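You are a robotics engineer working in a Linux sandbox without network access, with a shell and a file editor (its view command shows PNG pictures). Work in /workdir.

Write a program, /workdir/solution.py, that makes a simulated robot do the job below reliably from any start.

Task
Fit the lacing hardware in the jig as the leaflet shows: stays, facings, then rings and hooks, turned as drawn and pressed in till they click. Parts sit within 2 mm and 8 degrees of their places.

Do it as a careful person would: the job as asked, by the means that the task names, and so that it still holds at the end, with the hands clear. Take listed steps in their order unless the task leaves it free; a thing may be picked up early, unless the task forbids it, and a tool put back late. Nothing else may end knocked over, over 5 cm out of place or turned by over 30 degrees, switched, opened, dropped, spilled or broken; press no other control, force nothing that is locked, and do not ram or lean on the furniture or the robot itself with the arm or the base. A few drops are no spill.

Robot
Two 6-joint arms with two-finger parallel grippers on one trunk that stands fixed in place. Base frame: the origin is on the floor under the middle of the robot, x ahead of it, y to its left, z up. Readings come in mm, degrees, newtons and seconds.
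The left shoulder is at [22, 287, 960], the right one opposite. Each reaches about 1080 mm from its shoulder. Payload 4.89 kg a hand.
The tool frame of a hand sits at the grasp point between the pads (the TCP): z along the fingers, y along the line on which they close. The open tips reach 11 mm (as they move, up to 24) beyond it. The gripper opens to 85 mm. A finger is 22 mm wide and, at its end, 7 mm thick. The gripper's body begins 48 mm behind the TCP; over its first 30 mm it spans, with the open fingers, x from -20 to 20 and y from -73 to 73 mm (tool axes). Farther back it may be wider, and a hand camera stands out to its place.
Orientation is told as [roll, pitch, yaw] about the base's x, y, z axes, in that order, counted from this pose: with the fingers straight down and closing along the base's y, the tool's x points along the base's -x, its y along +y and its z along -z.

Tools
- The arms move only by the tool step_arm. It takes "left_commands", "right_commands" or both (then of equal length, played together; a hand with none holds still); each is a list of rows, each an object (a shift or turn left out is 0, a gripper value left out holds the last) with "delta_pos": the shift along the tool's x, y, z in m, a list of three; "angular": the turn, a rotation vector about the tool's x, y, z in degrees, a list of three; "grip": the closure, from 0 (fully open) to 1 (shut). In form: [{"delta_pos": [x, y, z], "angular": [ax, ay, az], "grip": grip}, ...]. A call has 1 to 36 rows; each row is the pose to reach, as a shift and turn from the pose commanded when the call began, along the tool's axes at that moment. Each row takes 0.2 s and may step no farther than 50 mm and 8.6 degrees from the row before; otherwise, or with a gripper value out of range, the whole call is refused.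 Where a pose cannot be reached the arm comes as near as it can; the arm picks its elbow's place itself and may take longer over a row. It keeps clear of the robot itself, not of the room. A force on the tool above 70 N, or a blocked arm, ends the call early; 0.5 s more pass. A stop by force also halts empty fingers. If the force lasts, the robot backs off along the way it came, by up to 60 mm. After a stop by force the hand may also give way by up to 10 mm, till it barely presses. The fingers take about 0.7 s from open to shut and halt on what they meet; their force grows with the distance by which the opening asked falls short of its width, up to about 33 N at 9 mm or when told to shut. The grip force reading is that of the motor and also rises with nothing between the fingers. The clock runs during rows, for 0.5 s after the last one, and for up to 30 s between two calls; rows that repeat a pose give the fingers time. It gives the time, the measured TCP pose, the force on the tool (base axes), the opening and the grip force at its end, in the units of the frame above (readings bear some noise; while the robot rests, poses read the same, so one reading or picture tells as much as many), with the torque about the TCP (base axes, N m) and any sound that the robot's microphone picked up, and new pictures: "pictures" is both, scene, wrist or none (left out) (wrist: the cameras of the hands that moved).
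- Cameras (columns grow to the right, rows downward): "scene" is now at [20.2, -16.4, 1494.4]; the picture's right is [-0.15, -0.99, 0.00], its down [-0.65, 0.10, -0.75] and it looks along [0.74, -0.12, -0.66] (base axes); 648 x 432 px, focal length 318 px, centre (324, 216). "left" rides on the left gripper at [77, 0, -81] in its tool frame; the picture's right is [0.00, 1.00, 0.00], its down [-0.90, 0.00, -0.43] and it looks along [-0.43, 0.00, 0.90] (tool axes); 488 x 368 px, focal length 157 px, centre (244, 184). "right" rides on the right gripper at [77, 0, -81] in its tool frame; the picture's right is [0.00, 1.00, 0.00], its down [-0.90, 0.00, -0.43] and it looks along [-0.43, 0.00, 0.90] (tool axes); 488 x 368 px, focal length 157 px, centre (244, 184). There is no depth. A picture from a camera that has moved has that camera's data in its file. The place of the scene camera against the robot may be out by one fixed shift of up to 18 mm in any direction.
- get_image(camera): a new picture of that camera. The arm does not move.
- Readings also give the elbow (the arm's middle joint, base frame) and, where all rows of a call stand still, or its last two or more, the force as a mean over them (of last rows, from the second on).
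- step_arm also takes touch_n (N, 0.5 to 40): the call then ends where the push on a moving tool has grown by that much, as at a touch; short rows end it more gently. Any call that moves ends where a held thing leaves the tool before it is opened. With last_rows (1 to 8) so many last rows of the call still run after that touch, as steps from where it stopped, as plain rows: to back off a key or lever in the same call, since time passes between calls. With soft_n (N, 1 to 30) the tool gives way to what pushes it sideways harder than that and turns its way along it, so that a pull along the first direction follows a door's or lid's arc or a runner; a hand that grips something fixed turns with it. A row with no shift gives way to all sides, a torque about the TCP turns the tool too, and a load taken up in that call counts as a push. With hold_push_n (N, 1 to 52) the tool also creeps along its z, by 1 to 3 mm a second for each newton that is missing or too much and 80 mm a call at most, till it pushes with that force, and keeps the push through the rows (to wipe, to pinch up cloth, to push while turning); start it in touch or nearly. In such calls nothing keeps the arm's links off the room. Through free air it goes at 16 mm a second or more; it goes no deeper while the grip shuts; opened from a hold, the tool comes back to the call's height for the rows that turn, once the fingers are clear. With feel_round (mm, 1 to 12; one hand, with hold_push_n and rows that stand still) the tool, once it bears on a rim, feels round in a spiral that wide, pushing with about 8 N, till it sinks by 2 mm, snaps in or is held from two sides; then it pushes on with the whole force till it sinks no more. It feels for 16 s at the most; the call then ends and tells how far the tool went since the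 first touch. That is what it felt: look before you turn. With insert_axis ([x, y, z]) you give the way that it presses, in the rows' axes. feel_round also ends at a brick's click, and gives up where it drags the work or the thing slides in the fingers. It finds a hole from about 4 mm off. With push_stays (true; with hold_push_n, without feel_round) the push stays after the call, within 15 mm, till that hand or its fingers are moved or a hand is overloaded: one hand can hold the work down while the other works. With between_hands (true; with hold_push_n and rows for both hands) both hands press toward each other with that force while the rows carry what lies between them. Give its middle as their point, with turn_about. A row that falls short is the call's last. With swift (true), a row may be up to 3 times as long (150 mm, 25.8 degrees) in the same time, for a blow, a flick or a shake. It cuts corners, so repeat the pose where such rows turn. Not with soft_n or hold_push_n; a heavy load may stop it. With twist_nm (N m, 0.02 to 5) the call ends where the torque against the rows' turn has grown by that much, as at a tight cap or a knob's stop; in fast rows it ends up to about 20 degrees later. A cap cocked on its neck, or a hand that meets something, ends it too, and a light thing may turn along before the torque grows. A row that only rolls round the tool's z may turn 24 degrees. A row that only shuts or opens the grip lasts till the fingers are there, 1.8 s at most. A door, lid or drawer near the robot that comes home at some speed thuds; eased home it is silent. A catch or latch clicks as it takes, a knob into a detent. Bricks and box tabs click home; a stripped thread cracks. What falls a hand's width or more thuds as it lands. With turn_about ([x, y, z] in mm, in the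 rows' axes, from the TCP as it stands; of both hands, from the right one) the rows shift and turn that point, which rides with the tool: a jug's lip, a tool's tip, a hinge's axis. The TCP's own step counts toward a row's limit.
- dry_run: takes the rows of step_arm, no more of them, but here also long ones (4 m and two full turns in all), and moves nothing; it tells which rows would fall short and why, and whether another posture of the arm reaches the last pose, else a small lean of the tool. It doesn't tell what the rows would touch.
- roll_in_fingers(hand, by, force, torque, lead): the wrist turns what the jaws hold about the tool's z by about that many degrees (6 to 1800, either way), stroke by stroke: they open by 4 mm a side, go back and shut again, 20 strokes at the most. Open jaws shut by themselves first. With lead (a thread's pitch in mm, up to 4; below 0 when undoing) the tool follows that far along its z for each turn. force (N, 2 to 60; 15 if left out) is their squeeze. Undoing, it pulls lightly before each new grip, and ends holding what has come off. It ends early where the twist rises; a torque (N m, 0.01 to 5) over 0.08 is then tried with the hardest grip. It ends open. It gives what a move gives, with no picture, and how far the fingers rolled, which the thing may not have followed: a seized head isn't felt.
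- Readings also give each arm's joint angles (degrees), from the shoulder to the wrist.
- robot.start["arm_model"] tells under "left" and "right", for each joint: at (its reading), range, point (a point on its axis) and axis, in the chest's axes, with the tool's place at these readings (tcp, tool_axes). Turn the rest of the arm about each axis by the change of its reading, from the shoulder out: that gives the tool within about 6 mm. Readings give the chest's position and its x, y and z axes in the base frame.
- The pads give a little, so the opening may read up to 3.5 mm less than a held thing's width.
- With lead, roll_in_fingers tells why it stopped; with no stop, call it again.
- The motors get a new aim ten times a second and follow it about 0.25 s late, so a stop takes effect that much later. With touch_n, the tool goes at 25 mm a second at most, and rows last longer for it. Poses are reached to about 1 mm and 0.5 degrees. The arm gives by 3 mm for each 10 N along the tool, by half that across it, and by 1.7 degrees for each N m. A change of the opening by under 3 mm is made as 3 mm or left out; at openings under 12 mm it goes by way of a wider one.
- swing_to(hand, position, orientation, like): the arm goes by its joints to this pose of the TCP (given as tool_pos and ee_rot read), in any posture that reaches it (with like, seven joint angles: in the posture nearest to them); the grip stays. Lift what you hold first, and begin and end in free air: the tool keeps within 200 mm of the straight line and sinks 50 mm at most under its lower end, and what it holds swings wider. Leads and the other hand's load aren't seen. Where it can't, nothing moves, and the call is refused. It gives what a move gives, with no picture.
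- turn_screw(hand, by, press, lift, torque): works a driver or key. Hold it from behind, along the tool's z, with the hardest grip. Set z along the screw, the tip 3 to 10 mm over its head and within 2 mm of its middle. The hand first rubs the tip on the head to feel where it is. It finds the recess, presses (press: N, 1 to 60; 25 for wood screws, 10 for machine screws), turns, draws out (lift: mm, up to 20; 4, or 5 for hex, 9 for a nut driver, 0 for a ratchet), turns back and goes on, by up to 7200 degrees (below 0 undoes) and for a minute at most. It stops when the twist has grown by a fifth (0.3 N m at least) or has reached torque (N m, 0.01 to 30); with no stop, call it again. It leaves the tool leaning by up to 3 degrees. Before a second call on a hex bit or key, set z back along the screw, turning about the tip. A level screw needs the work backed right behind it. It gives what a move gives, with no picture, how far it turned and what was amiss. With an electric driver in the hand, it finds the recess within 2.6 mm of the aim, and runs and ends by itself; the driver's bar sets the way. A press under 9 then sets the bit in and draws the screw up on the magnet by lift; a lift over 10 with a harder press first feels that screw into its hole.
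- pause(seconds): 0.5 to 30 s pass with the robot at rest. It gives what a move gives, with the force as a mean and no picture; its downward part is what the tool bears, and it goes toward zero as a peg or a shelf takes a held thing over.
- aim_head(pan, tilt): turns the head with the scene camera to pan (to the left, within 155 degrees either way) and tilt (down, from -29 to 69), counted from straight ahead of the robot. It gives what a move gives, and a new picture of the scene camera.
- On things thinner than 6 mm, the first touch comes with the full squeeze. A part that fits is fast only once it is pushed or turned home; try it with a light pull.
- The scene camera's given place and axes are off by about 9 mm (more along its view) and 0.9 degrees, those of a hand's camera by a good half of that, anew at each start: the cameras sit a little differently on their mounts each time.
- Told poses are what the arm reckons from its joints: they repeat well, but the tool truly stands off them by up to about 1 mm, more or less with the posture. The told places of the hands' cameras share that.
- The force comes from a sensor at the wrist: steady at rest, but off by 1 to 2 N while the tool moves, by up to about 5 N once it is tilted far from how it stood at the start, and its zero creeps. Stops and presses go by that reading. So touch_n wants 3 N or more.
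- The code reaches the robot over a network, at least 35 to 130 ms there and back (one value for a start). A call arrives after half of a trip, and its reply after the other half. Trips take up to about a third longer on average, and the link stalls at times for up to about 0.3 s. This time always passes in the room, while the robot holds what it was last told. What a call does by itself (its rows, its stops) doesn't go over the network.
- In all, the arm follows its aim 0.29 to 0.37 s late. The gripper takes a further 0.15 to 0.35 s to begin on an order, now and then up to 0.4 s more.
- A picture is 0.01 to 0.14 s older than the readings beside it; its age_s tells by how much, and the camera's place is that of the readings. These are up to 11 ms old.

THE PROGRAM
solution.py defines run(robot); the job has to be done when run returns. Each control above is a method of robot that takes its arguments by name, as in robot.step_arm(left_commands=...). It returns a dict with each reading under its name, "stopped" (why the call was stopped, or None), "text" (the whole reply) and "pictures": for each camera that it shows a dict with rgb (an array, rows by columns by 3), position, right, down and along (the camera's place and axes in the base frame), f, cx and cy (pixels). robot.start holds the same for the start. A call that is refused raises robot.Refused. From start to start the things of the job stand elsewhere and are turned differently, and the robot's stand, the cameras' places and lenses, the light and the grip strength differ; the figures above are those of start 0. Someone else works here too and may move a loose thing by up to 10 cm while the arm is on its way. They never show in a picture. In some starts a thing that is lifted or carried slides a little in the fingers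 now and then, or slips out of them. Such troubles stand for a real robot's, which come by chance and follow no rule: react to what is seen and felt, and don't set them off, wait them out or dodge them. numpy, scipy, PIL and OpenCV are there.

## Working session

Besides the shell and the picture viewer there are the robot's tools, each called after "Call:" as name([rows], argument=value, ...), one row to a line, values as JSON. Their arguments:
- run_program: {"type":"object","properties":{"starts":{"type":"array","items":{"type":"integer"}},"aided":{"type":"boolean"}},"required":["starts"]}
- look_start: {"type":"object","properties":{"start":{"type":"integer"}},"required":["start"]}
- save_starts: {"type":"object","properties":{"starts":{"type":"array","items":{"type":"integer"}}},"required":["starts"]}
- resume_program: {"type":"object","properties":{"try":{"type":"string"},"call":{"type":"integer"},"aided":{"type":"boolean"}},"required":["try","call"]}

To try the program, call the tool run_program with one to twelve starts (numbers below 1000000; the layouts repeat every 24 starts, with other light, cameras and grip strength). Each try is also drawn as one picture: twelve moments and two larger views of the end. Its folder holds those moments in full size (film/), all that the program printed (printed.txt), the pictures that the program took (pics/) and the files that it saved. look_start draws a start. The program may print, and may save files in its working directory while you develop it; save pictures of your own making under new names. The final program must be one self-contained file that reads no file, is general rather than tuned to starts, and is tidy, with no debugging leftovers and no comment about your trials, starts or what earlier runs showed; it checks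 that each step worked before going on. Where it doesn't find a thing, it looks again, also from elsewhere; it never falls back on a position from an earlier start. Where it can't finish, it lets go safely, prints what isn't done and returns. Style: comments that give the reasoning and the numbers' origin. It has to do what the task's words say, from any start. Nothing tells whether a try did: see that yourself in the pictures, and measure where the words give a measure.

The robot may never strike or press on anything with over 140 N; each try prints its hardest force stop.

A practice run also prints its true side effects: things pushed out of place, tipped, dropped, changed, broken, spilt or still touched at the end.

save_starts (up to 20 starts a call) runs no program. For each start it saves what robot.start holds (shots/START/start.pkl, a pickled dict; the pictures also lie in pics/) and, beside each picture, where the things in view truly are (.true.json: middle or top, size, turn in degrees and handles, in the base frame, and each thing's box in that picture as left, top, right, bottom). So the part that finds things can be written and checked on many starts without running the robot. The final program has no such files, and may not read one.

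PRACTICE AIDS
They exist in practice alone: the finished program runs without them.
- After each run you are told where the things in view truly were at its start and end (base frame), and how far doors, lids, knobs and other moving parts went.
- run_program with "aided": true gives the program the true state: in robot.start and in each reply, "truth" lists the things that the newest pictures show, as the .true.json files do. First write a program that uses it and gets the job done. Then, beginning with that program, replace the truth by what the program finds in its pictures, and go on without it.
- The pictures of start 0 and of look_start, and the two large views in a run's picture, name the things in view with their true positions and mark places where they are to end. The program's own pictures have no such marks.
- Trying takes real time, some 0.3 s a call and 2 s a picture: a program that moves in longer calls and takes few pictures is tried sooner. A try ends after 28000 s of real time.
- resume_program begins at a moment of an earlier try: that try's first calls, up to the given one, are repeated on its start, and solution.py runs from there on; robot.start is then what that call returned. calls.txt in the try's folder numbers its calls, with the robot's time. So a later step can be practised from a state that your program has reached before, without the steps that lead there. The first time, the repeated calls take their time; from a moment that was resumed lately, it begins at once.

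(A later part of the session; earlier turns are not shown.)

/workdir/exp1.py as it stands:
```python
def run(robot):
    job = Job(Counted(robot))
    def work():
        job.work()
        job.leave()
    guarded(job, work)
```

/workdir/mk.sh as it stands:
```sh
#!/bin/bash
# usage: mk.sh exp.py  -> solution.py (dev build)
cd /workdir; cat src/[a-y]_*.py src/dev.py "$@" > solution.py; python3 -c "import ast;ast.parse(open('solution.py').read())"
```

```bash
cd /workdir && sed -n 1,300p src/y_job.py
```

```text
# ------------------------------------------------------------------ the job

PROUD = 1.4  # how far a part stands above the leather till it is pressed in, as felt
WIDE = 50  # the opening between grasps; the gripper makes changes under 3 mm badly, so all go by way of it


class Job:
    def __init__(self, robot):
        self.robot, self.reply = robot, robot.start
        self.clicked, self.latched = False, 0  # whether the present part has clicked; how many are fast
        self.left, self.right = self.hands = Hand(self, "left"), Hand(self, "right")
        self.busy = None
        self.solids = np.concatenate([SOLIDS, KEEP_OUT])
        self.strips = [Strip(kind, side) for kind in STRIPS for side in (-1, 1)]
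        # Loops and back walls face the middle of the jig. The leaflet's order: rings, black, silver.
        self.seats = [Part(shape, shift(jig_holes(side, FACING_TOP)[k]) @ turn(Z * 90 * side))
                      for k, shape in enumerate(ROW) for side in (1, -1)]
        self.laid, self.fitted, self.loose = [], [], []
        self.failures, self.blanks, self.surveys = [], [], 0
        self.source = self.load = None  # where the held thing was taken from, and its points in the tool frame
        self.unsure = False  # whether something has gone amiss since the board was last looked at
        self.lost_at = None  # below the place where a part was last lost from the fingers
        self.steps, self.chance = 0, np.random.default_rng(0)  # steps spent on the present seat

    def whim(self, count=None):
        """Random costs. They grow with the steps that a seat takes, so that no vain plan is repeated for ever."""
        return self.chance.random(count) * min(6 * max(self.steps - 4, 0), 60)

    def listen(self):
        """A part snaps as it goes home, and pops if it is levered loose again."""
        heard = self.reply.get("heard") or ""
        self.clicked |= "snap" in heard
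        self.latched += heard.count("snap") - heard.count("pop")

    # ---- arms and cameras

    def make_way_for(self, hand):
        """Only one arm is over the board at a time."""
        if self.busy not in (None, hand):
            self.park(self.busy)
        self.busy = hand

    def park(self, hand):
        hand.travel(inv(hand.board) @ rigid(DOWN[:3, :3], (430, 480 * hand.mirror[1], 1120)))
        self.busy = None

    def leave(self):
        """Takes the arm that is at work out of the way."""
        for _ in range(3):
            try:
                self.make_way_for(None)
            except Trouble as trouble:
                self.back_off(trouble)

    def find_board(self, pan):
        """Finds the board roughly, with the head camera."""
        self.reply = self.reply if pan is None else self.robot.aim_head(pan=pan, tilt=45)
        picture = self.reply["pictures"]["scene"]
        camera = rigid(np.stack([picture[k] for k in ("right", "down", "along")], 1), picture["position"])
        guess = shift((750, 0, 760))  # the middle of the search: ahead, at bench height
        score, found = match_board(View(picture, inv(guess) @ camera), 400, range(-30, 31, 5))
        if score < .42:
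            raise Trouble("the work board is not in sight")
        for hand in self.hands:
            hand.board = guess @ found

    def prepare(self):
        """Lets each hand find the board exactly; if that fails, all begins anew with the head turned."""
        for pan in (None, 0, -25, 25):
            try:
                self.find_board(pan)
                self.park(self.left)
                self.right.calibrate(np.array([0, -150, TRAY_TOP + 5]))
                self.left.board = self.right.board
                self.left.calibrate(np.array([0, 0, JIG_FLOOR + 2]))
                self.left.opening = self.right.opening = WIDE
                return
            except Trouble as trouble:
                self.back_off(trouble)
                self.leave()
        raise Trouble("the work board is not to be found")

    def handy(self, point):
        """Both hands, the better one for a point first. The one at work stays as long as it reaches well."""
        def stretch(hand):
            far = norm((carry(hand.board, point) - SHOULDER * hand.mirror)[:2])
            return far if hand is not self.busy or far > 900 else 0

        return sorted(self.hands, key=stretch)

    def look_down(self, target, distance, points=None):
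        target = np.array(target, float)
        target[2] = max(target[2], surface(target) - 2)
        offers = [(*hand.overhead(target, distance, target[None] if points is None else points), hand)
                  for hand in self.hands]
        _, pose, hand = min(offers, key=lambda offer: offer[0] + 12 * (offer[2] is not self.busy))
        if pose is None:
            raise Trouble("no camera can get above a place")
        return hand.look(pose)

    def sweep(self, xs, ys, distance):
        """Pictures from above a grid of places, row by row and to and fro."""
        views = []
        for row, y in enumerate(ys):
            for x in xs[::1 if row % 2 else -1]:
                try:
                    views.append(self.look_down((x, y, 30), distance))
                except Trouble as trouble:
                    print(f"no picture at {x:.0f}, {y:.0f}: {trouble}")
        return views

    def look_round(self):
        """After a mishap: follows the board, which is loose on the bench, and looks for stray parts on and near it.

        Gives the move from the old board frame to the new.
        """
        tops = [max([JIG_FLOOR] + [strip.seat[2, 3] for strip in self.laid if strip.side == side]) for side in (-1, 1)]
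        holes = np.vstack([TRAY_HOLES, jig_holes(-1, tops[0]), jig_holes(1, tops[1])])
        doubt = np.array([.001, .001, 3, 10, 10, .001])
        views = self.sweep((-50, 50), (40, -90, -220), 125)
        move, count = fit_holes(views, rigid(), holes, doubt, 8)
        if count < 16:
            move = match_board(self.look_down((0, -100, 30), 250), 120, range(-15, 16, 3))[1]
            move, count = fit_holes(views, move, holes, doubt, 8)
        if count < 12 or norm(carry(move, holes) - holes, axis=1).max() < .8:  # less is the arms' own error
            move = rigid()
        for hand in self.hands:
            hand.board = hand.board @ move
        for thing in views + [part for part in self.loose if surface(part.middle) < BOARD_TOP]:
            thing.pose = inv(move) @ thing.pose
        self.spot(views, 10)
        if self.lacking and self.lost_at is not None:
            self.inspect(self.lost_at)
        self.unsure, self.lost_at = False, None
        return inv(move)

    # ---- finding rings and hooks

    @property
    def parts(self):
        return self.loose + self.fitted

    def surplus(self, shape):
        """How many more parts of a kind are known than the two rows need."""
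        return sum(part.shape is shape for part in self.parts) - 2 * ROW.count(shape)

    @property
    def lacking(self):
        return min(map(self.surplus, ROW)) < 0

    def others(self, part):
        return [other for other in self.parts if other is not part]

    def forget(self, part):
        self.loose = [other for other in self.loose if norm(other.middle - part.middle) > 7]

    def add(self, part):
        """Takes a part into the record, in place of any that was thought to lie there."""
        self.forget(part)
        self.loose.append(part)

    def spot(self, views, tries):
        """Adds the parts that views show and that we do not know yet; gives the spots left in doubt."""
        holes = np.vstack([HOLES] + [carry(strip.pose, strip.holes) for strip in self.strips])
        spots, busy = busy_map(views, holes)
        # Lettering and rails make the jig and the rack busy too, and parts seldom get there.
        busy *= np.where((abs(spots[..., 0]) < 72) & (spots[..., 1] > -115) | (spots[..., 1] > 150), .6, 1)
        busy *= box_gap(spots, KEEP_OUT) > -8
        # A silver hook hardly shows against the tray, but it hides the hole that it stands in.
        seen = [find_holes(view, TRAY_HOLES, 2)[0] for view in views]
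        for k, hole in enumerate(TRAY_HOLES):
            looks = [k in found for view, found in zip(views, seen) if clarity(view, hole) > .5]
            if looks and np.mean(looks) < .5:
                busy[norm(spots[..., :2] - hole[:2], axis=-1) < 2] += .4
        for blank in self.blanks:
            busy *= np.where(norm(spots - blank, axis=-1) < 10, .6, 1)

        def pass_over(part):
            busy[cKDTree(part.points[:, :2]).query(spots[..., :2], distance_upper_bound=7)[0] < 7] = 0

        for part in self.parts:
            pass_over(part)
        doubtful = []
        while self.lacking and busy.max() > .15 and len(doubtful) < tries:
            point = spots.reshape(-1, 3)[busy.argmax()]
            chosen = best_views(views, point, 3)
            part = recognise(chosen, point, self.parts, 11, 4)[0] if len(chosen) > 1 else None
            # What looked like a part from afar but not from near by is only believed after another close look.
            known = [other.middle for other in self.parts] + self.blanks
            if part and all(norm(part.middle - place) > 7 for place in known):
                self.add(part)
                pass_over(part)
            else:
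                part = None
                doubtful.append(point)
            busy[norm(spots - point, axis=-1) < (4 if part else 12)] = 0
        return doubtful

    def survey(self):
        """Looks the bench over for loose parts, each time from other places, and closely where in doubt."""
        if self.surveys % 2:
            views = self.sweep((-110, -30, 60, 150), (320, 200, 70, -70, -200, -330, -450), 120)
        else:
            views = self.sweep((-95, -20, 55, 125), (135, 0, -134, -268, -390), 120)
        self.surveys += 1
        self.loose = []
        doubtful = self.spot(views, 25)
        for part in self.loose.copy():  # from afar one kind of hook may pass for the other
            if self.lacking and self.surplus(part.shape) > 0:
                self.revisit(part)
        for point in doubtful[:3 * self.surveys + 3]:
            if self.lacking and all(norm(point - part.middle) > 12 for part in self.parts):
                self.inspect(point)

    def revisit(self, part):
        """Looks closely at a known part before it is handled; it may have rolled or been moved."""
        self.forget(part)
        count = len(self.loose)
        shaded = surface(part.middle) < TRAY_TOP  # down beside the fixtures
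        part = self.inspect(part.middle, part if shaded and self.troubles(part) < 3 else None)
        self.unsure |= len(self.loose) == count
        return part

    def inspect(self, point, known=None):
        """Close pictures of a spot till one pose of a part leads clearly; gives the part there, or None."""
        views, part = [], None
        while len(views) < (5 if part else 3):
            for hand in self.handy(point):
                try:
                    views.append(hand.look_at(point, 65, views))
                    break
                except Trouble as trouble:
                    print(f"no close picture: {trouble}")
            else:
                break
            if len(views) > 1:
                part, lead = recognise(views, point, self.parts, 10, 8, known)
                if part and norm(part.middle - point) < 7 and lead > 1.15:
                    break
                point = part.middle if part else point
        if part is None or any(norm(part.middle - other.middle) < 7 for other in self.fitted):
            if surface(point) != TRAY_TOP:  # the tray has nothing that looks like a part
                self.blanks.append(point)
            self.spot(views, 4)
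            return None
        self.add(part)
        return part

    # ---- handling

    def choose(self, planner, thing, *details):
        """The hand with the best plan, and that plan; the other hand is asked only if the first one's is poor."""
        offers = []
        for hand in self.handy(thing.pose[:3, 3]):
            way = planner(hand, thing, self.others(thing), *details)
            if way is not None:
                offers.append((way.cost + 10 * (hand is not self.busy), hand, way))
                if way.cost < 45:
                    break
        return min(offers, key=first) if offers else (np.inf, None, None)

    def reach_for(self, hand, way):
        """Goes in along the open fingers."""
        ready = way.tool @ shift(-20 * Z)
        hand.opening = way.opening
        hand.travel(shift(10 * Z) @ ready)
        hand.move(ready, stride=5, rest=1)
        hand.creep(way.tool)
        if hand.gap_to(way.tool) > 2.5:
            raise Trouble("the fingers met something on their way in")

    def take(self, hand, way, thing, least):
        """Grasps a thing and lifts it; the width between the fingers must be at least so much."""
        self.reach_for(hand, way)
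        width = hand.pinch() if isinstance(thing, Part) else hand.grip(0)
        if not least < width < way.width + 3:
            raise Trouble(f"the fingers shut on {width:.1f} mm, not {way.width:.1f}")
        self.source, self.load = hand.pose, carry(inv(way.tool), thing.points[::8])
        hand.move(shift(13 * Z) @ hand.pose, stride=5)

    def let_go(self, hand, by=7):
        """Opens a little, draws back along the fingers, and opens wide only when clear."""
        self.source = None
        hand.grip(max(hand.read("width") + by, 14))
        hand.move(hand.pose @ shift(-22 * Z), stride=6)
        hand.opening = WIDE

    def attempt(self, hand, way, action, *details):
        """Does a thing with a planned grasp. If that fails, what is still held goes back where it came from."""
        try:
            action(hand, way, *details)
        except Trouble as trouble:
            print(f"trying again: {trouble}")
            self.failures.append(way.tool)
            self.unsure = True
            try:
                if self.source is not None and hand.holds_something() and not self.clicked:
                    hand.travel(shift(12 * Z) @ self.source, self.load)
```

```bash
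cd /workdir && sed -n 300,600p src/y_job.py; cat src/z_run.py; cat src/dev.py
```

```text
                    hand.travel(shift(12 * Z) @ self.source, self.load)
                    hand.creep(self.source)
            finally:
                tips = carry(hand.pose, 23 * Z)
                self.lost_at = np.r_[tips[:2], surface(tips) + 8]
                self.let_go(hand)

    def back_off(self, trouble):
        print(f"trying again: {trouble}")
        self.unsure = True
        if self.busy and self.busy.pose[2, 3] < 200:
            with contextlib.suppress(Trouble):
                self.busy.move(shift(15 * Z) @ self.busy.pose @ shift(-20 * Z), stride=10)
            self.busy.opening = WIDE

    # ---- stays and facings

    def sight(self, strip):
        """Looks for a strip within 40 mm of where it is thought to be; tells whether it is there."""
        views = [self.look_down(carry(strip.pose, np.array([7 * strip.side, y, 0])), 135, strip.points[::12])
                 for y in (45, -45)]
        level = shift(strip.pose[:3, 3]) @ turn(Z * bearing(strip.pose[:3, 0]))
        guesses = (shift(np.array([-9, 0, 9])[:, None, None] * Z) @ level
                   @ turn(np.arange(-18, 19, 3)[:, None] * Z)).reshape(-1, 4, 4)
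        pose = max((strip.search(view, guesses, 40, 1.5) for view in views), key=first)[1]
        for doubt in ((2, 2, 1, 2, 2, 4), (1, 1.5, .5, 1, 1, 1.5)):
            score, pose = strip.settle(views, pose, doubt)
        there = score > .75 and strip.has_colour(views[0], pose)
        if there:
            strip.rest(pose)
        return there

    def find_strip(self, strip):
        """Finds a strip where it was last, or else anywhere on the bench."""
        with contextlib.suppress(Trouble):
            if self.sight(strip):
                return
        guesses = (shift(np.array([6, 18, 30])[:, None, None] * Z)
                   @ turn(np.arange(0, 360, 3)[:, None] * Z)).reshape(-1, 4, 4)
        strip.pose = max((strip.search(view, shift(view.eye * (1, 1, 0)) @ guesses, 130, 2.5)
                          for view in self.sweep((-50, 90), (300, 150, 0, -150), 230)),
                         key=first, default=(0, strip.pose))[1]
        if not self.sight(strip):
            raise Trouble(f"the {strip.name} is not to be found")

    def held_pose(self, hand, strip, held, reach):
        """How a strip lies in the hand, which it may have slid in."""
        view = hand.look()
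        pose = strip.search(view, view.tool @ held @ turn(np.arange(-4, 5, 2)[:, None] * Z), reach, 1.25)[1]
        score, pose = strip.settle([view], pose, (.4, .1, 1, 1, 1, .5))
        if score < .75:
            raise Trouble(f"the {strip.name} does not lie in the fingers as it should")
        return inv(view.tool) @ pose

    def carry_strip(self, hand, way, strip, sway):
        self.take(hand, way, strip, way.width - 3.5)
        held = self.held_pose(hand, strip, inv(way.tool) @ strip.pose, 20)
        over = JIG_RIM + strip.thick - strip.seat[2, 3] + .8  # from there it just clears the rims
        try:
            hand.travel(shift(Z * (over + 12)) @ way.pose @ inv(held), self.load)
            hand.move(shift(Z * (over + 3)) @ way.pose @ inv(held), stride=4, rest=1)
            held = self.held_pose(hand, strip, held, 12)
            goal = way.pose @ inv(held)
            hand.creep(shift(Z * over) @ goal)
        except Trouble:
            if not hand.holds_something():
                strip.fall(hand.pose @ held)
            raise
        # The pocket leaves 0.5 mm of play, about the arm's own error. So the strip sways on its
        # way down, each end at its own beat, and falls in where it passes over the pocket.
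        rows = np.arange(1, 31)
        toe, collar, along = (sway * np.sin(2 * np.pi * rows / beat) * np.clip((30 - rows) / 5, 0, 1)
                              for beat in (5, 6, 7))
        lowest = max(surface(goal[:3, 3]) + SKIM - lowest_finger(goal, way.width), 0)
        steps = np.stack([0 * rows, 0 * rows, np.degrees((1.3 * collar - toe) / 180), (toe + 1.3 * collar) / 2, along,
                          np.interp(rows, (0, 15), (over, lowest))], 1)
        strip.pose = way.pose
        hand.play(list(way.pose @ twist(steps) @ inv(held)), touch_n=8)
        self.let_go(hand, 9)

    def clear_jig(self):
        """Takes stray parts off the jig, where they would get under a strip."""
        for self.steps in range(12):
            stray = next(filter(on_jig, self.loose), None)
            if stray and (stray := self.revisit(stray)) and on_jig(stray):
                self.improve(stray, np.zeros((len(TRAY_HOLES), len(YAWS))))

    def lay(self, strip):
        for attempt in range(12):
            try:
                self.clear_jig()
                self.find_strip(strip)
                if attempt and not strip.seated():
                    strip.pose = self.look_round() @ strip.pose
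                if strip.seated():
                    strip.pose = strip.seat
                    self.laid.append(strip)
                    return
                _, hand, way = self.choose(plan_strip, strip)
                if way is None:
                    raise Trouble(f"no hand can take the {strip.name}")
                self.attempt(hand, way, self.carry_strip, strip, min(.9 + .2 * attempt, 1.6))
            except Trouble as trouble:
                self.back_off(trouble)
        raise Trouble(f"the {strip.name} does not go into its pocket")

    # ---- rings and hooks

    def carry_part(self, hand, way, part, least, over):
        """Takes a part and brings it to a height over its goal. Meanwhile it is off the record."""
        self.take(hand, way, part, least)
        self.forget(part)
        hand.travel(shift(Z * over) @ way.goal, self.load, rest=2)
        if not hand.holds_something() or hand.read("width") < least:
            raise Trouble(f"the {part.shape.name} has moved in the fingers")

    def shift_part(self, hand, way, part):
        """Takes a part to the tray, and sets its pin in a hole or lays it down. Any hold is good enough for that."""
        self.carry_part(hand, way, part, 3, max(way.sink, 0) + 9)
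        hand.creep(way.goal, touch=3)
        self.add(Part(part.shape, way.pose))
        self.let_go(hand)

    def fit_part(self, hand, way, part, seat):
        self.carry_part(hand, way, part, way.width - 1.5, PIN + 7)
        self.drive(hand, way, seat)

    def square(self, hand, way, part, seat):
        """Turns a part true in its hole, and presses it in. Lifted, it might stick there and take the strips along."""
        self.failures.append(shift(seat.middle - 23 * Z))
        self.reach_for(hand, way)
        hand.pinch()
        hand.move(shift(Z * (part.pose - seat.pose)[2, 3]) @ way.goal, stride=2)
        self.drive(hand, way, seat)

    def drive(self, hand, way, seat):
        """Lowers the held part into its seat and presses: the click takes about 15 N."""
        hand.creep(shift(Z) @ way.goal)
        short = hand.measured[2, 3] - way.goal[2, 3]
        if short > PIN + 2 or hand.grip(0) < way.width - 2:
            raise Trouble(f"the {seat.shape.name} does not stand in the fingers as it should")
        if short < 3:
            hand.press(22, rows=4)
        else:  # the pin bears on the leather or on the jig
            hand.press(26, feel_round=4)
        if not self.clicked and hand.measured[2, 3] > way.goal[2, 3] + 4:
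            raise Trouble("the pin did not find its hole")
        self.add(Part(seat.shape, seat.pose))
        self.let_go(hand, 5)

    def press(self, part, force):
        """Presses a part that stands in a hole with the shut fingertips: a ring on its dome, a hook on its tongue."""
        top = (0, -5.2, 4.7) if part.shape is RING else (0, 0, part.shape.high[2])
        spin, pitch = grid((0, 180), (0, -10, 10, -20, 20)).T
        tools = part.pose @ shift(top) @ turn(spin[:, None] * Z) @ turn(pitch[:, None] * Y) @ DOWN
        tools = tools @ shift(-Z * tip_reach(0) + 8 * np.sign(pitch)[:, None] * X)  # on the lower corner
        _, hand, tool = min(((abs(lean) + 99 * ~hand.reaches(tool) + hand.effort(tool) / 9, hand, tool)
                             for hand in self.hands for lean, tool in zip(pitch, tools)), key=first)
        self.failures.append(shift(part.middle - 23 * Z))
        hand.travel(shift(Z * 20) @ tool)
        hand.grip(0)
        hand.creep(shift(-Z * 2) @ tool)
        hand.press(force, rows=8)
        hand.move(shift(Z * 25) @ tool, stride=5)
        hand.opening = WIDE

    def push(self, hand, way):
        hand.travel(shift(Z * 25) @ way.tool)
        hand.grip(0)
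        hand.creep(way.tool, touch=3)
        hand.creep(shift(way.goal[:3, 3] - way.tool[:3, 3]) @ hand.pose, touch=8)
        hand.move(shift(Z * 25) @ hand.pose, stride=5)
        hand.opening = WIDE

    def troubles(self, part):
        """How many grasps have failed about where a part lies."""
        return sum(norm(carry(tool, 23 * Z) - part.middle) < 16 for tool in self.failures)

    def best_move(self, part, costs):
        room = box_gap(TRAY_HOLES, [other.box for other in self.others(part)])
        costs = costs + np.where(room > 10, 150 / np.maximum(room, 1), np.inf)[:, None]
        best = self.choose(plan_move, part, range(LOOSE_GRIP), costs)
        return best if best[0] < 65 else min(best, self.choose(plan_move, part, [LOOSE_GRIP], costs), key=first)

    def improve(self, part, costs):
        """One step to get a part standing in the tray."""
        if part.askew() and self.troubles(part) % 2 == 0:
            return self.press(part.askew(), 5)
        cost, hand, way = self.best_move(part, costs)
        if cost > 150:  # it is hemmed in: a neighbour may be easier to take away
            for other in [other for other in self.loose if 0 < norm(other.middle - part.middle) < 38]:
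                other = self.revisit(other)
                offer = self.best_move(other, costs) if other else [np.inf]
                if offer[0] < cost:
                    (cost, hand, way), part = offer, other
                    break
        if way is not None and self.troubles(part) % 4 < 3:
            return self.attempt(hand, way, self.shift_part, part)
        _, hand, way = self.choose(plan_push, part)
        self.failures.append(shift(part.middle - 23 * Z))
        if way is not None:
            self.attempt(hand, way, self.push)
            self.failures.append(way.tool)

    def advance(self, part, seat, costs):
        """One step with a part toward a seat for its kind."""
        miss = inv(seat.pose) @ part.pose
        pin, yaw = carry(miss, -5 * Z), bearing(miss[:3, 0])
        if norm(pin[:2]) < 3 and pin[2] < 1 and angle(miss[:3, 2], Z) < 20 and abs(yaw) < 35:  # it is in its hole
            if abs(yaw) < 4 + self.troubles(seat) and miss[2, 3] < 3.5 + self.troubles(seat):
                self.press(seat, 30)
                self.clicked |= self.troubles(seat) > 2  # pressed thrice with twice the click's force, it is home
                return
            part.pose = seat.pose @ shift(Z * max(miss[2, 3] - .6, PROUD)) @ turn(Z * yaw)
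            _, hand, way = self.choose(plan_fitting, part, seat.pose)
            if way is not None:
                return self.attempt(hand, way, self.square, part, seat)
        elif part.hole() is not None:
            cost, hand, way = self.choose(plan_fitting, part, seat.pose)
            if cost < self.choose(plan_fitting, seat, seat.pose)[0] + 25 + self.whim():  # else it should stand better
                return self.attempt(hand, way, self.fit_part, part, seat)
        self.improve(part, costs)

    def next_part(self, seat):
        """What lies in the jig must go first. What is on the tray is next, which keeps the tray free."""
        parts = [part for part in self.loose if part.shape is seat.shape or on_jig(part)]
        return min(parts, default=None, key=lambda part: (
            2 * self.troubles(part) - 20 * on_jig(part) - 3 * (part.middle[2] > TRAY_TOP - 3)
            + angle(part.pose[:3, 2], Z) / 180))

    def fill(self, seat):
        costs, surveys, self.clicked = stand_costs(self.hands, seat, self.fitted), self.surveys, False
        for self.steps in range(60):
            try:
                if self.unsure or self.steps % 6 == 5:  # slow progress may mean that the board has slid
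                    self.look_round()
                part = self.next_part(seat)
                if part is None and self.surveys > surveys + 3:
                    break
                if part is None:
                    self.survey()
                elif (part := self.revisit(part)) and part.shape is seat.shape:
                    self.advance(part, seat, costs)
                elif part and on_jig(part):
                    self.improve(part, costs)
            except Trouble as trouble:
                self.back_off(trouble)
            if self.clicked:
                self.forget(seat)
                self.fitted.append(seat)
                return
        raise Trouble(f"no {seat.shape.name} could be found and fitted")

    def faults(self):
        """The seats whose parts are not seen within the task's 2 mm and 8 degrees."""
        views, seen = self.sweep((-25, 25), (70, 0, -70), 110), []
        for seat in self.seats:
            patches = [close_up(view, seat.middle, self.others(seat)) for view in best_views(views, seat.middle, 3)]
            doubt = 0, 0, 4, .7, .7, 0
            score, pose = seat.shape.settle(patches, seat.pose, [1, .5], doubt) if patches else (0, seat.pose)
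            seen.append([score / seat.shape.sure, angle(pose[:3, 0], seat.pose[:3, 0]), *(pose - seat.pose)[:2, 3]])
        seen = np.array(seen)
        off = norm(seen[:, 2:] - np.median(seen[:, 2:], 0), axis=1)  # what all have in common is the board's shift
        return list(itertools.compress(self.seats, (seen[:, 0] < 1) | (seen[:, 1] > 8) | (off > 2)))

    def check(self):
        """Looks the work over. A pop may have been any part's, so they are gone over till it is made good."""
        faults = self.faults()
        if self.latched < len(self.seats):
            for seat in sorted(self.seats, key=lambda seat: seat not in faults):
                if self.latched < len(self.seats):
                    self.fitted.remove(seat)
                    self.add(Part(seat.shape, seat.pose))
                    self.fill(seat)
            faults = self.faults()
        for seat in faults:
            print(f"In doubt: the {seat.shape.name} at {seat.pose[:2, 3].round()} clicked, but does not look right.")

    def work(self):
        self.prepare()
        self.survey()
        for strip in self.strips:
            self.lay(strip)
        self.solids = np.concatenate([self.solids, [(strip.points.min(0) - 5 * Z, strip.points.max(0))
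                                                    for strip in self.laid]])
        for seat in self.seats:
            self.fill(seat)
        self.check()


def run(robot):
    job = Job(robot)
    try:
        job.work()
    except Trouble as trouble:
        print(f"Cannot go on: {trouble}.")
    job.leave()
    missing = [strip.name for strip in job.strips if strip not in job.laid]
    missing += [seat.shape.name for seat in job.seats if seat not in job.fitted]
    print(f"Not fitted: {', '.join(missing)}." if missing else "The strips are in, and all rings and hooks have clicked.")


# ---- dev only
import pickle as _pk, time as _tm, os as _os, functools as _ft, traceback as _tb, resource as _rs
np.set_printoptions(precision=1, suppress=True, linewidth=220)
_N = [0]
TAG = ['']; LIMIT = [4800]
START = int(_os.getcwd().split('start')[-1]) if 'start' in _os.getcwd() else 0
_log = open('log.txt', 'w')
_print = print
def print(*a): _print(*a, file=_log, flush=True)
_view = Hand.view
def _saved_view(self):
    v = _view(self); _N[0] += 1
    r = {k: x for k, x in self.job.reply.items() if k not in ('pictures', 'text')}
    _pk.dump(dict(png=cv2.imencode('.png', v.rgb)[1], f=v.f, cx=v.centre[0] + .5, cy=v.centre[1] + .5, pose=v.pose, tool=v.tool, board=self.board,
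                  mount=self.mount, hand=self.name, read=r, tag=TAG[0], opening=self.opening), open(f'v{_N[0]:03d}.pkl', 'wb'))
    v.n = _N[0]
    return v
Hand.view = _saved_view
def six(T): return np.r_[turn_of(T), T[:3, 3]]
def say(job, *a): print(f"[{job.reply['time']:.0f} v{_N[0]} c{job.robot.calls}]", *a)
def show(h, t=''):
    r = h.job.reply
    say(h.job, t, h.measured[:3, 3], 'F', h.read('force'), 'w', h.read('width'), r['stopped'] and r['stopped'].split('): ')[-1][:24] or '',
          {k[-11:]: v for k, v in r.items() if not k.startswith(('left', 'right', 'chest', 'head', 'time', 'text', 'pictures', 'truth', 'stopped'))} or '')
def truth(job, hand=None):
    B = inv((hand or job.busy).board)
    return [dict(o, at=carry(B, np.array(o['centre'], float))) for o in job.reply.get('truth') or []]
def true_at(job, p, r=12):
    return [(o['name'][:3], o['at'], o['yaw'], o['tilt']) for o in truth(job) if norm(o['at'] - p) < r]
def desc(p): return p and f"{p.shape.name[:3]} {p.middle} yaw {bearing(p.pose[:3, 0]):.0f} t{angle(p.pose[:3, 2], Z):.0f}{' HOLE' if p.hole() is not None else ''}"
def wdesc(w):
    d = {k: (round(float(v), 1)) for k, v in vars(w).items() if np.ndim(v) == 0}
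    return f"pick {angle(w.tool[:3, 2], -Z):.0f} " + ' '.join(f'{k} {v:g}' for k, v in d.items())
class Counted:
    def __init__(self, robot): self.r, self.calls, self.start, self.Refused = robot, 0, robot.start, robot.Refused
    def __getattr__(self, n):
        f = getattr(self.r, n)
        def g(**k):
            self.calls += 1; r = f(**k)
            if r.get('time', 0) > LIMIT[0]: raise RuntimeError('time limit')
            odd = [x for x in r if 'leant' in x or 'short' in x]
            if odd: print('ODD', self.calls, odd)
            return r
        return g
def wrap(cls, name, before=None, after=None):
    f = getattr(cls, name)
    def g(self, *a, **k):
        if before: before(self, *a, **k)
        r = f(self, *a, **k)
        if after: after(self, r, *a, **k)
        return r
    setattr(cls, name, g)
_rec = recognise
LAST = [None]
def recognise(views, *a):
    r = _rec(views, *a); LAST[0] = (len(views), round(r[1], 2)); return r
wrap(Job, 'inspect', after=lambda j, r, p, *a: say(j, 'inspect', p, '->', desc(r), LAST[0], true_at(j, r.middle if r else p)))
wrap(Job, 'survey', after=lambda j, r, *a: say(j, 'SURVEY', len(j.parts), '; '.join(desc(p) for p in j.loose)))
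wrap(Job, 'attempt', before=lambda j, h, w, act, *d: say(j, 'DO', act.__name__ if act.__name__ != 'g' else 'fit', h.name, wdesc(w)))
wrap(Job, 'take', after=lambda j, r, h, w, *a: say(j, '  took', h.read('width'), 'at', six(inv(w.tool) @ j.source)[3:], 'ask', round(h.opening, 1), 'N', h.read('grasp_force')))
wrap(Job, 'find_strip', after=lambda j, r, s: say(j, 'strip', s.name, turn_of(s.pose), s.miss().ravel(), [(o['yaw'], o['tilt']) for o in truth(j) if s.kind in o['name'] and norm(o['at'] - s.points.mean(0)) < 20]))
wrap(Job, 'held_pose', after=lambda j, r, h, s, held, reach: say(j, '  held', six(inv(held) @ r)))
wrap(Job, 'fill', before=lambda j, s: (save_state(j, f'seat{len(j.fitted)}.pkl'), say(j, 'SEAT', len(j.fitted), s.shape.name)))
wrap(Job, 'press', after=lambda j, r, s, f: say(j, 'PRESSED', f, j.clicked))
wrap(Job, 'prepare', after=lambda j, r: (save_state(j, 'cal.pkl'), [print(h.name, six(h.board), six(inv(CAMERA) @ h.mount)) for h in j.hands]))
wrap(Job, 'look_round', after=lambda j, r: say(j, 'ROUND', six(r), len(j.parts), desc(j.loose[-1]) if j.loose else ''))
wrap(Job, 'faults', after=lambda j, r: say(j, 'FAULTS', j.latched, [p.pose[:2, 3] for p in r]))
wrap(Hand, 'grip', after=lambda h, r, w, **k: GRIPS and say(h.job, '    grip', w, r, h.read('grasp_force')))
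GRIPS = False
wrap(Job, 'let_go', before=lambda j, h, *a: show(h, '  let go'))
wrap(Hand, 'press', after=lambda h, r, *a, **k: show(h, f'  press {a} {k.get("feel_round", "")}'))
wrap(Hand, 'play', before=lambda h, poses, again=True, **k: again or h.job.clicked or print('MISS', h.name, h.pose[:3, 3], poses[-1][:3, 3], turn_of(inv(h.pose) @ poses[-1]), np.array(posture(h.mirror, h.board @ poses[-1])), h.read('joint angles')))
def _carried(j, r, h, way, part, least, over):
    p = Part(part.shape, h.measured @ inv(way.tool) @ part.pose)
    say(j, '  hover', desc(p), true_at(j, p.middle, 20))
wrap(Job, 'carry_part', after=_carried)
SHAPES = {s.name: s for s in (RING, BLACK, SILVER)}
def save_state(job, name):
    d = {k: v for k, v in job.__dict__.items() if k not in ('left', 'right', 'hands', 'busy', 'robot', 'reply', 'seats', 'loose', 'fitted', 'strips', 'laid')}
    st = dict(job=d, busy=job.busy and job.busy.name, hands=[{k: v for k, v in h.__dict__.items() if k != 'job'} for h in job.hands],
              loose=[(p.shape.name, p.pose) for p in job.loose], fitted=len(job.fitted), strips=[s.pose for s in job.strips], laid=len(job.laid), calls=job.robot.calls)
    _pk.dump(st, open(name, 'wb'))
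def load_state(robot, name):
    job = Job(Counted(robot)); st = _pk.load(open(name, 'rb'))
    job.__dict__.update(st['job'])
    for h, d in zip(job.hands, st['hands']): h.__dict__.update(d)
    job.busy = st['busy'] and getattr(job, st['busy'])
    job.loose = [Part(SHAPES[n], p) for n, p in st['loose']]; job.fitted = job.seats[:st['fitted']]
    for s, p in zip(job.strips, st['strips']): s.pose = p
    job.laid = job.strips[:st['laid']]
    if st['laid'] == 4: job.solids[-4:, 1, 2] = 26, 26, 29, 29
    job.latched = st['fitted']
    job.lost_at = None
    return job
def guarded(job, f):
    t0 = _tm.time()
    try: f()
    except Exception: print(_tb.format_exc())
    msg = f"END fitted {len(job.fitted)} laid {len(job.laid)} sim {job.reply['time']:.0f} real {_tm.time() - t0:.0f} cpu {_tm.process_time():.0f} mem {_rs.getrusage(0).ru_maxrss // 1024}"
    print(msg); _print(msg)
```

```bash
cd /workdir && ./mk.sh exp1.py && wc solution.py && df -h /workdir | tail -1 && du -sh runs
```

```text
  2065  14028 107994 solution.py
/dev/vda        252G  7.6G   74G  10% /
6.1G	runs
```

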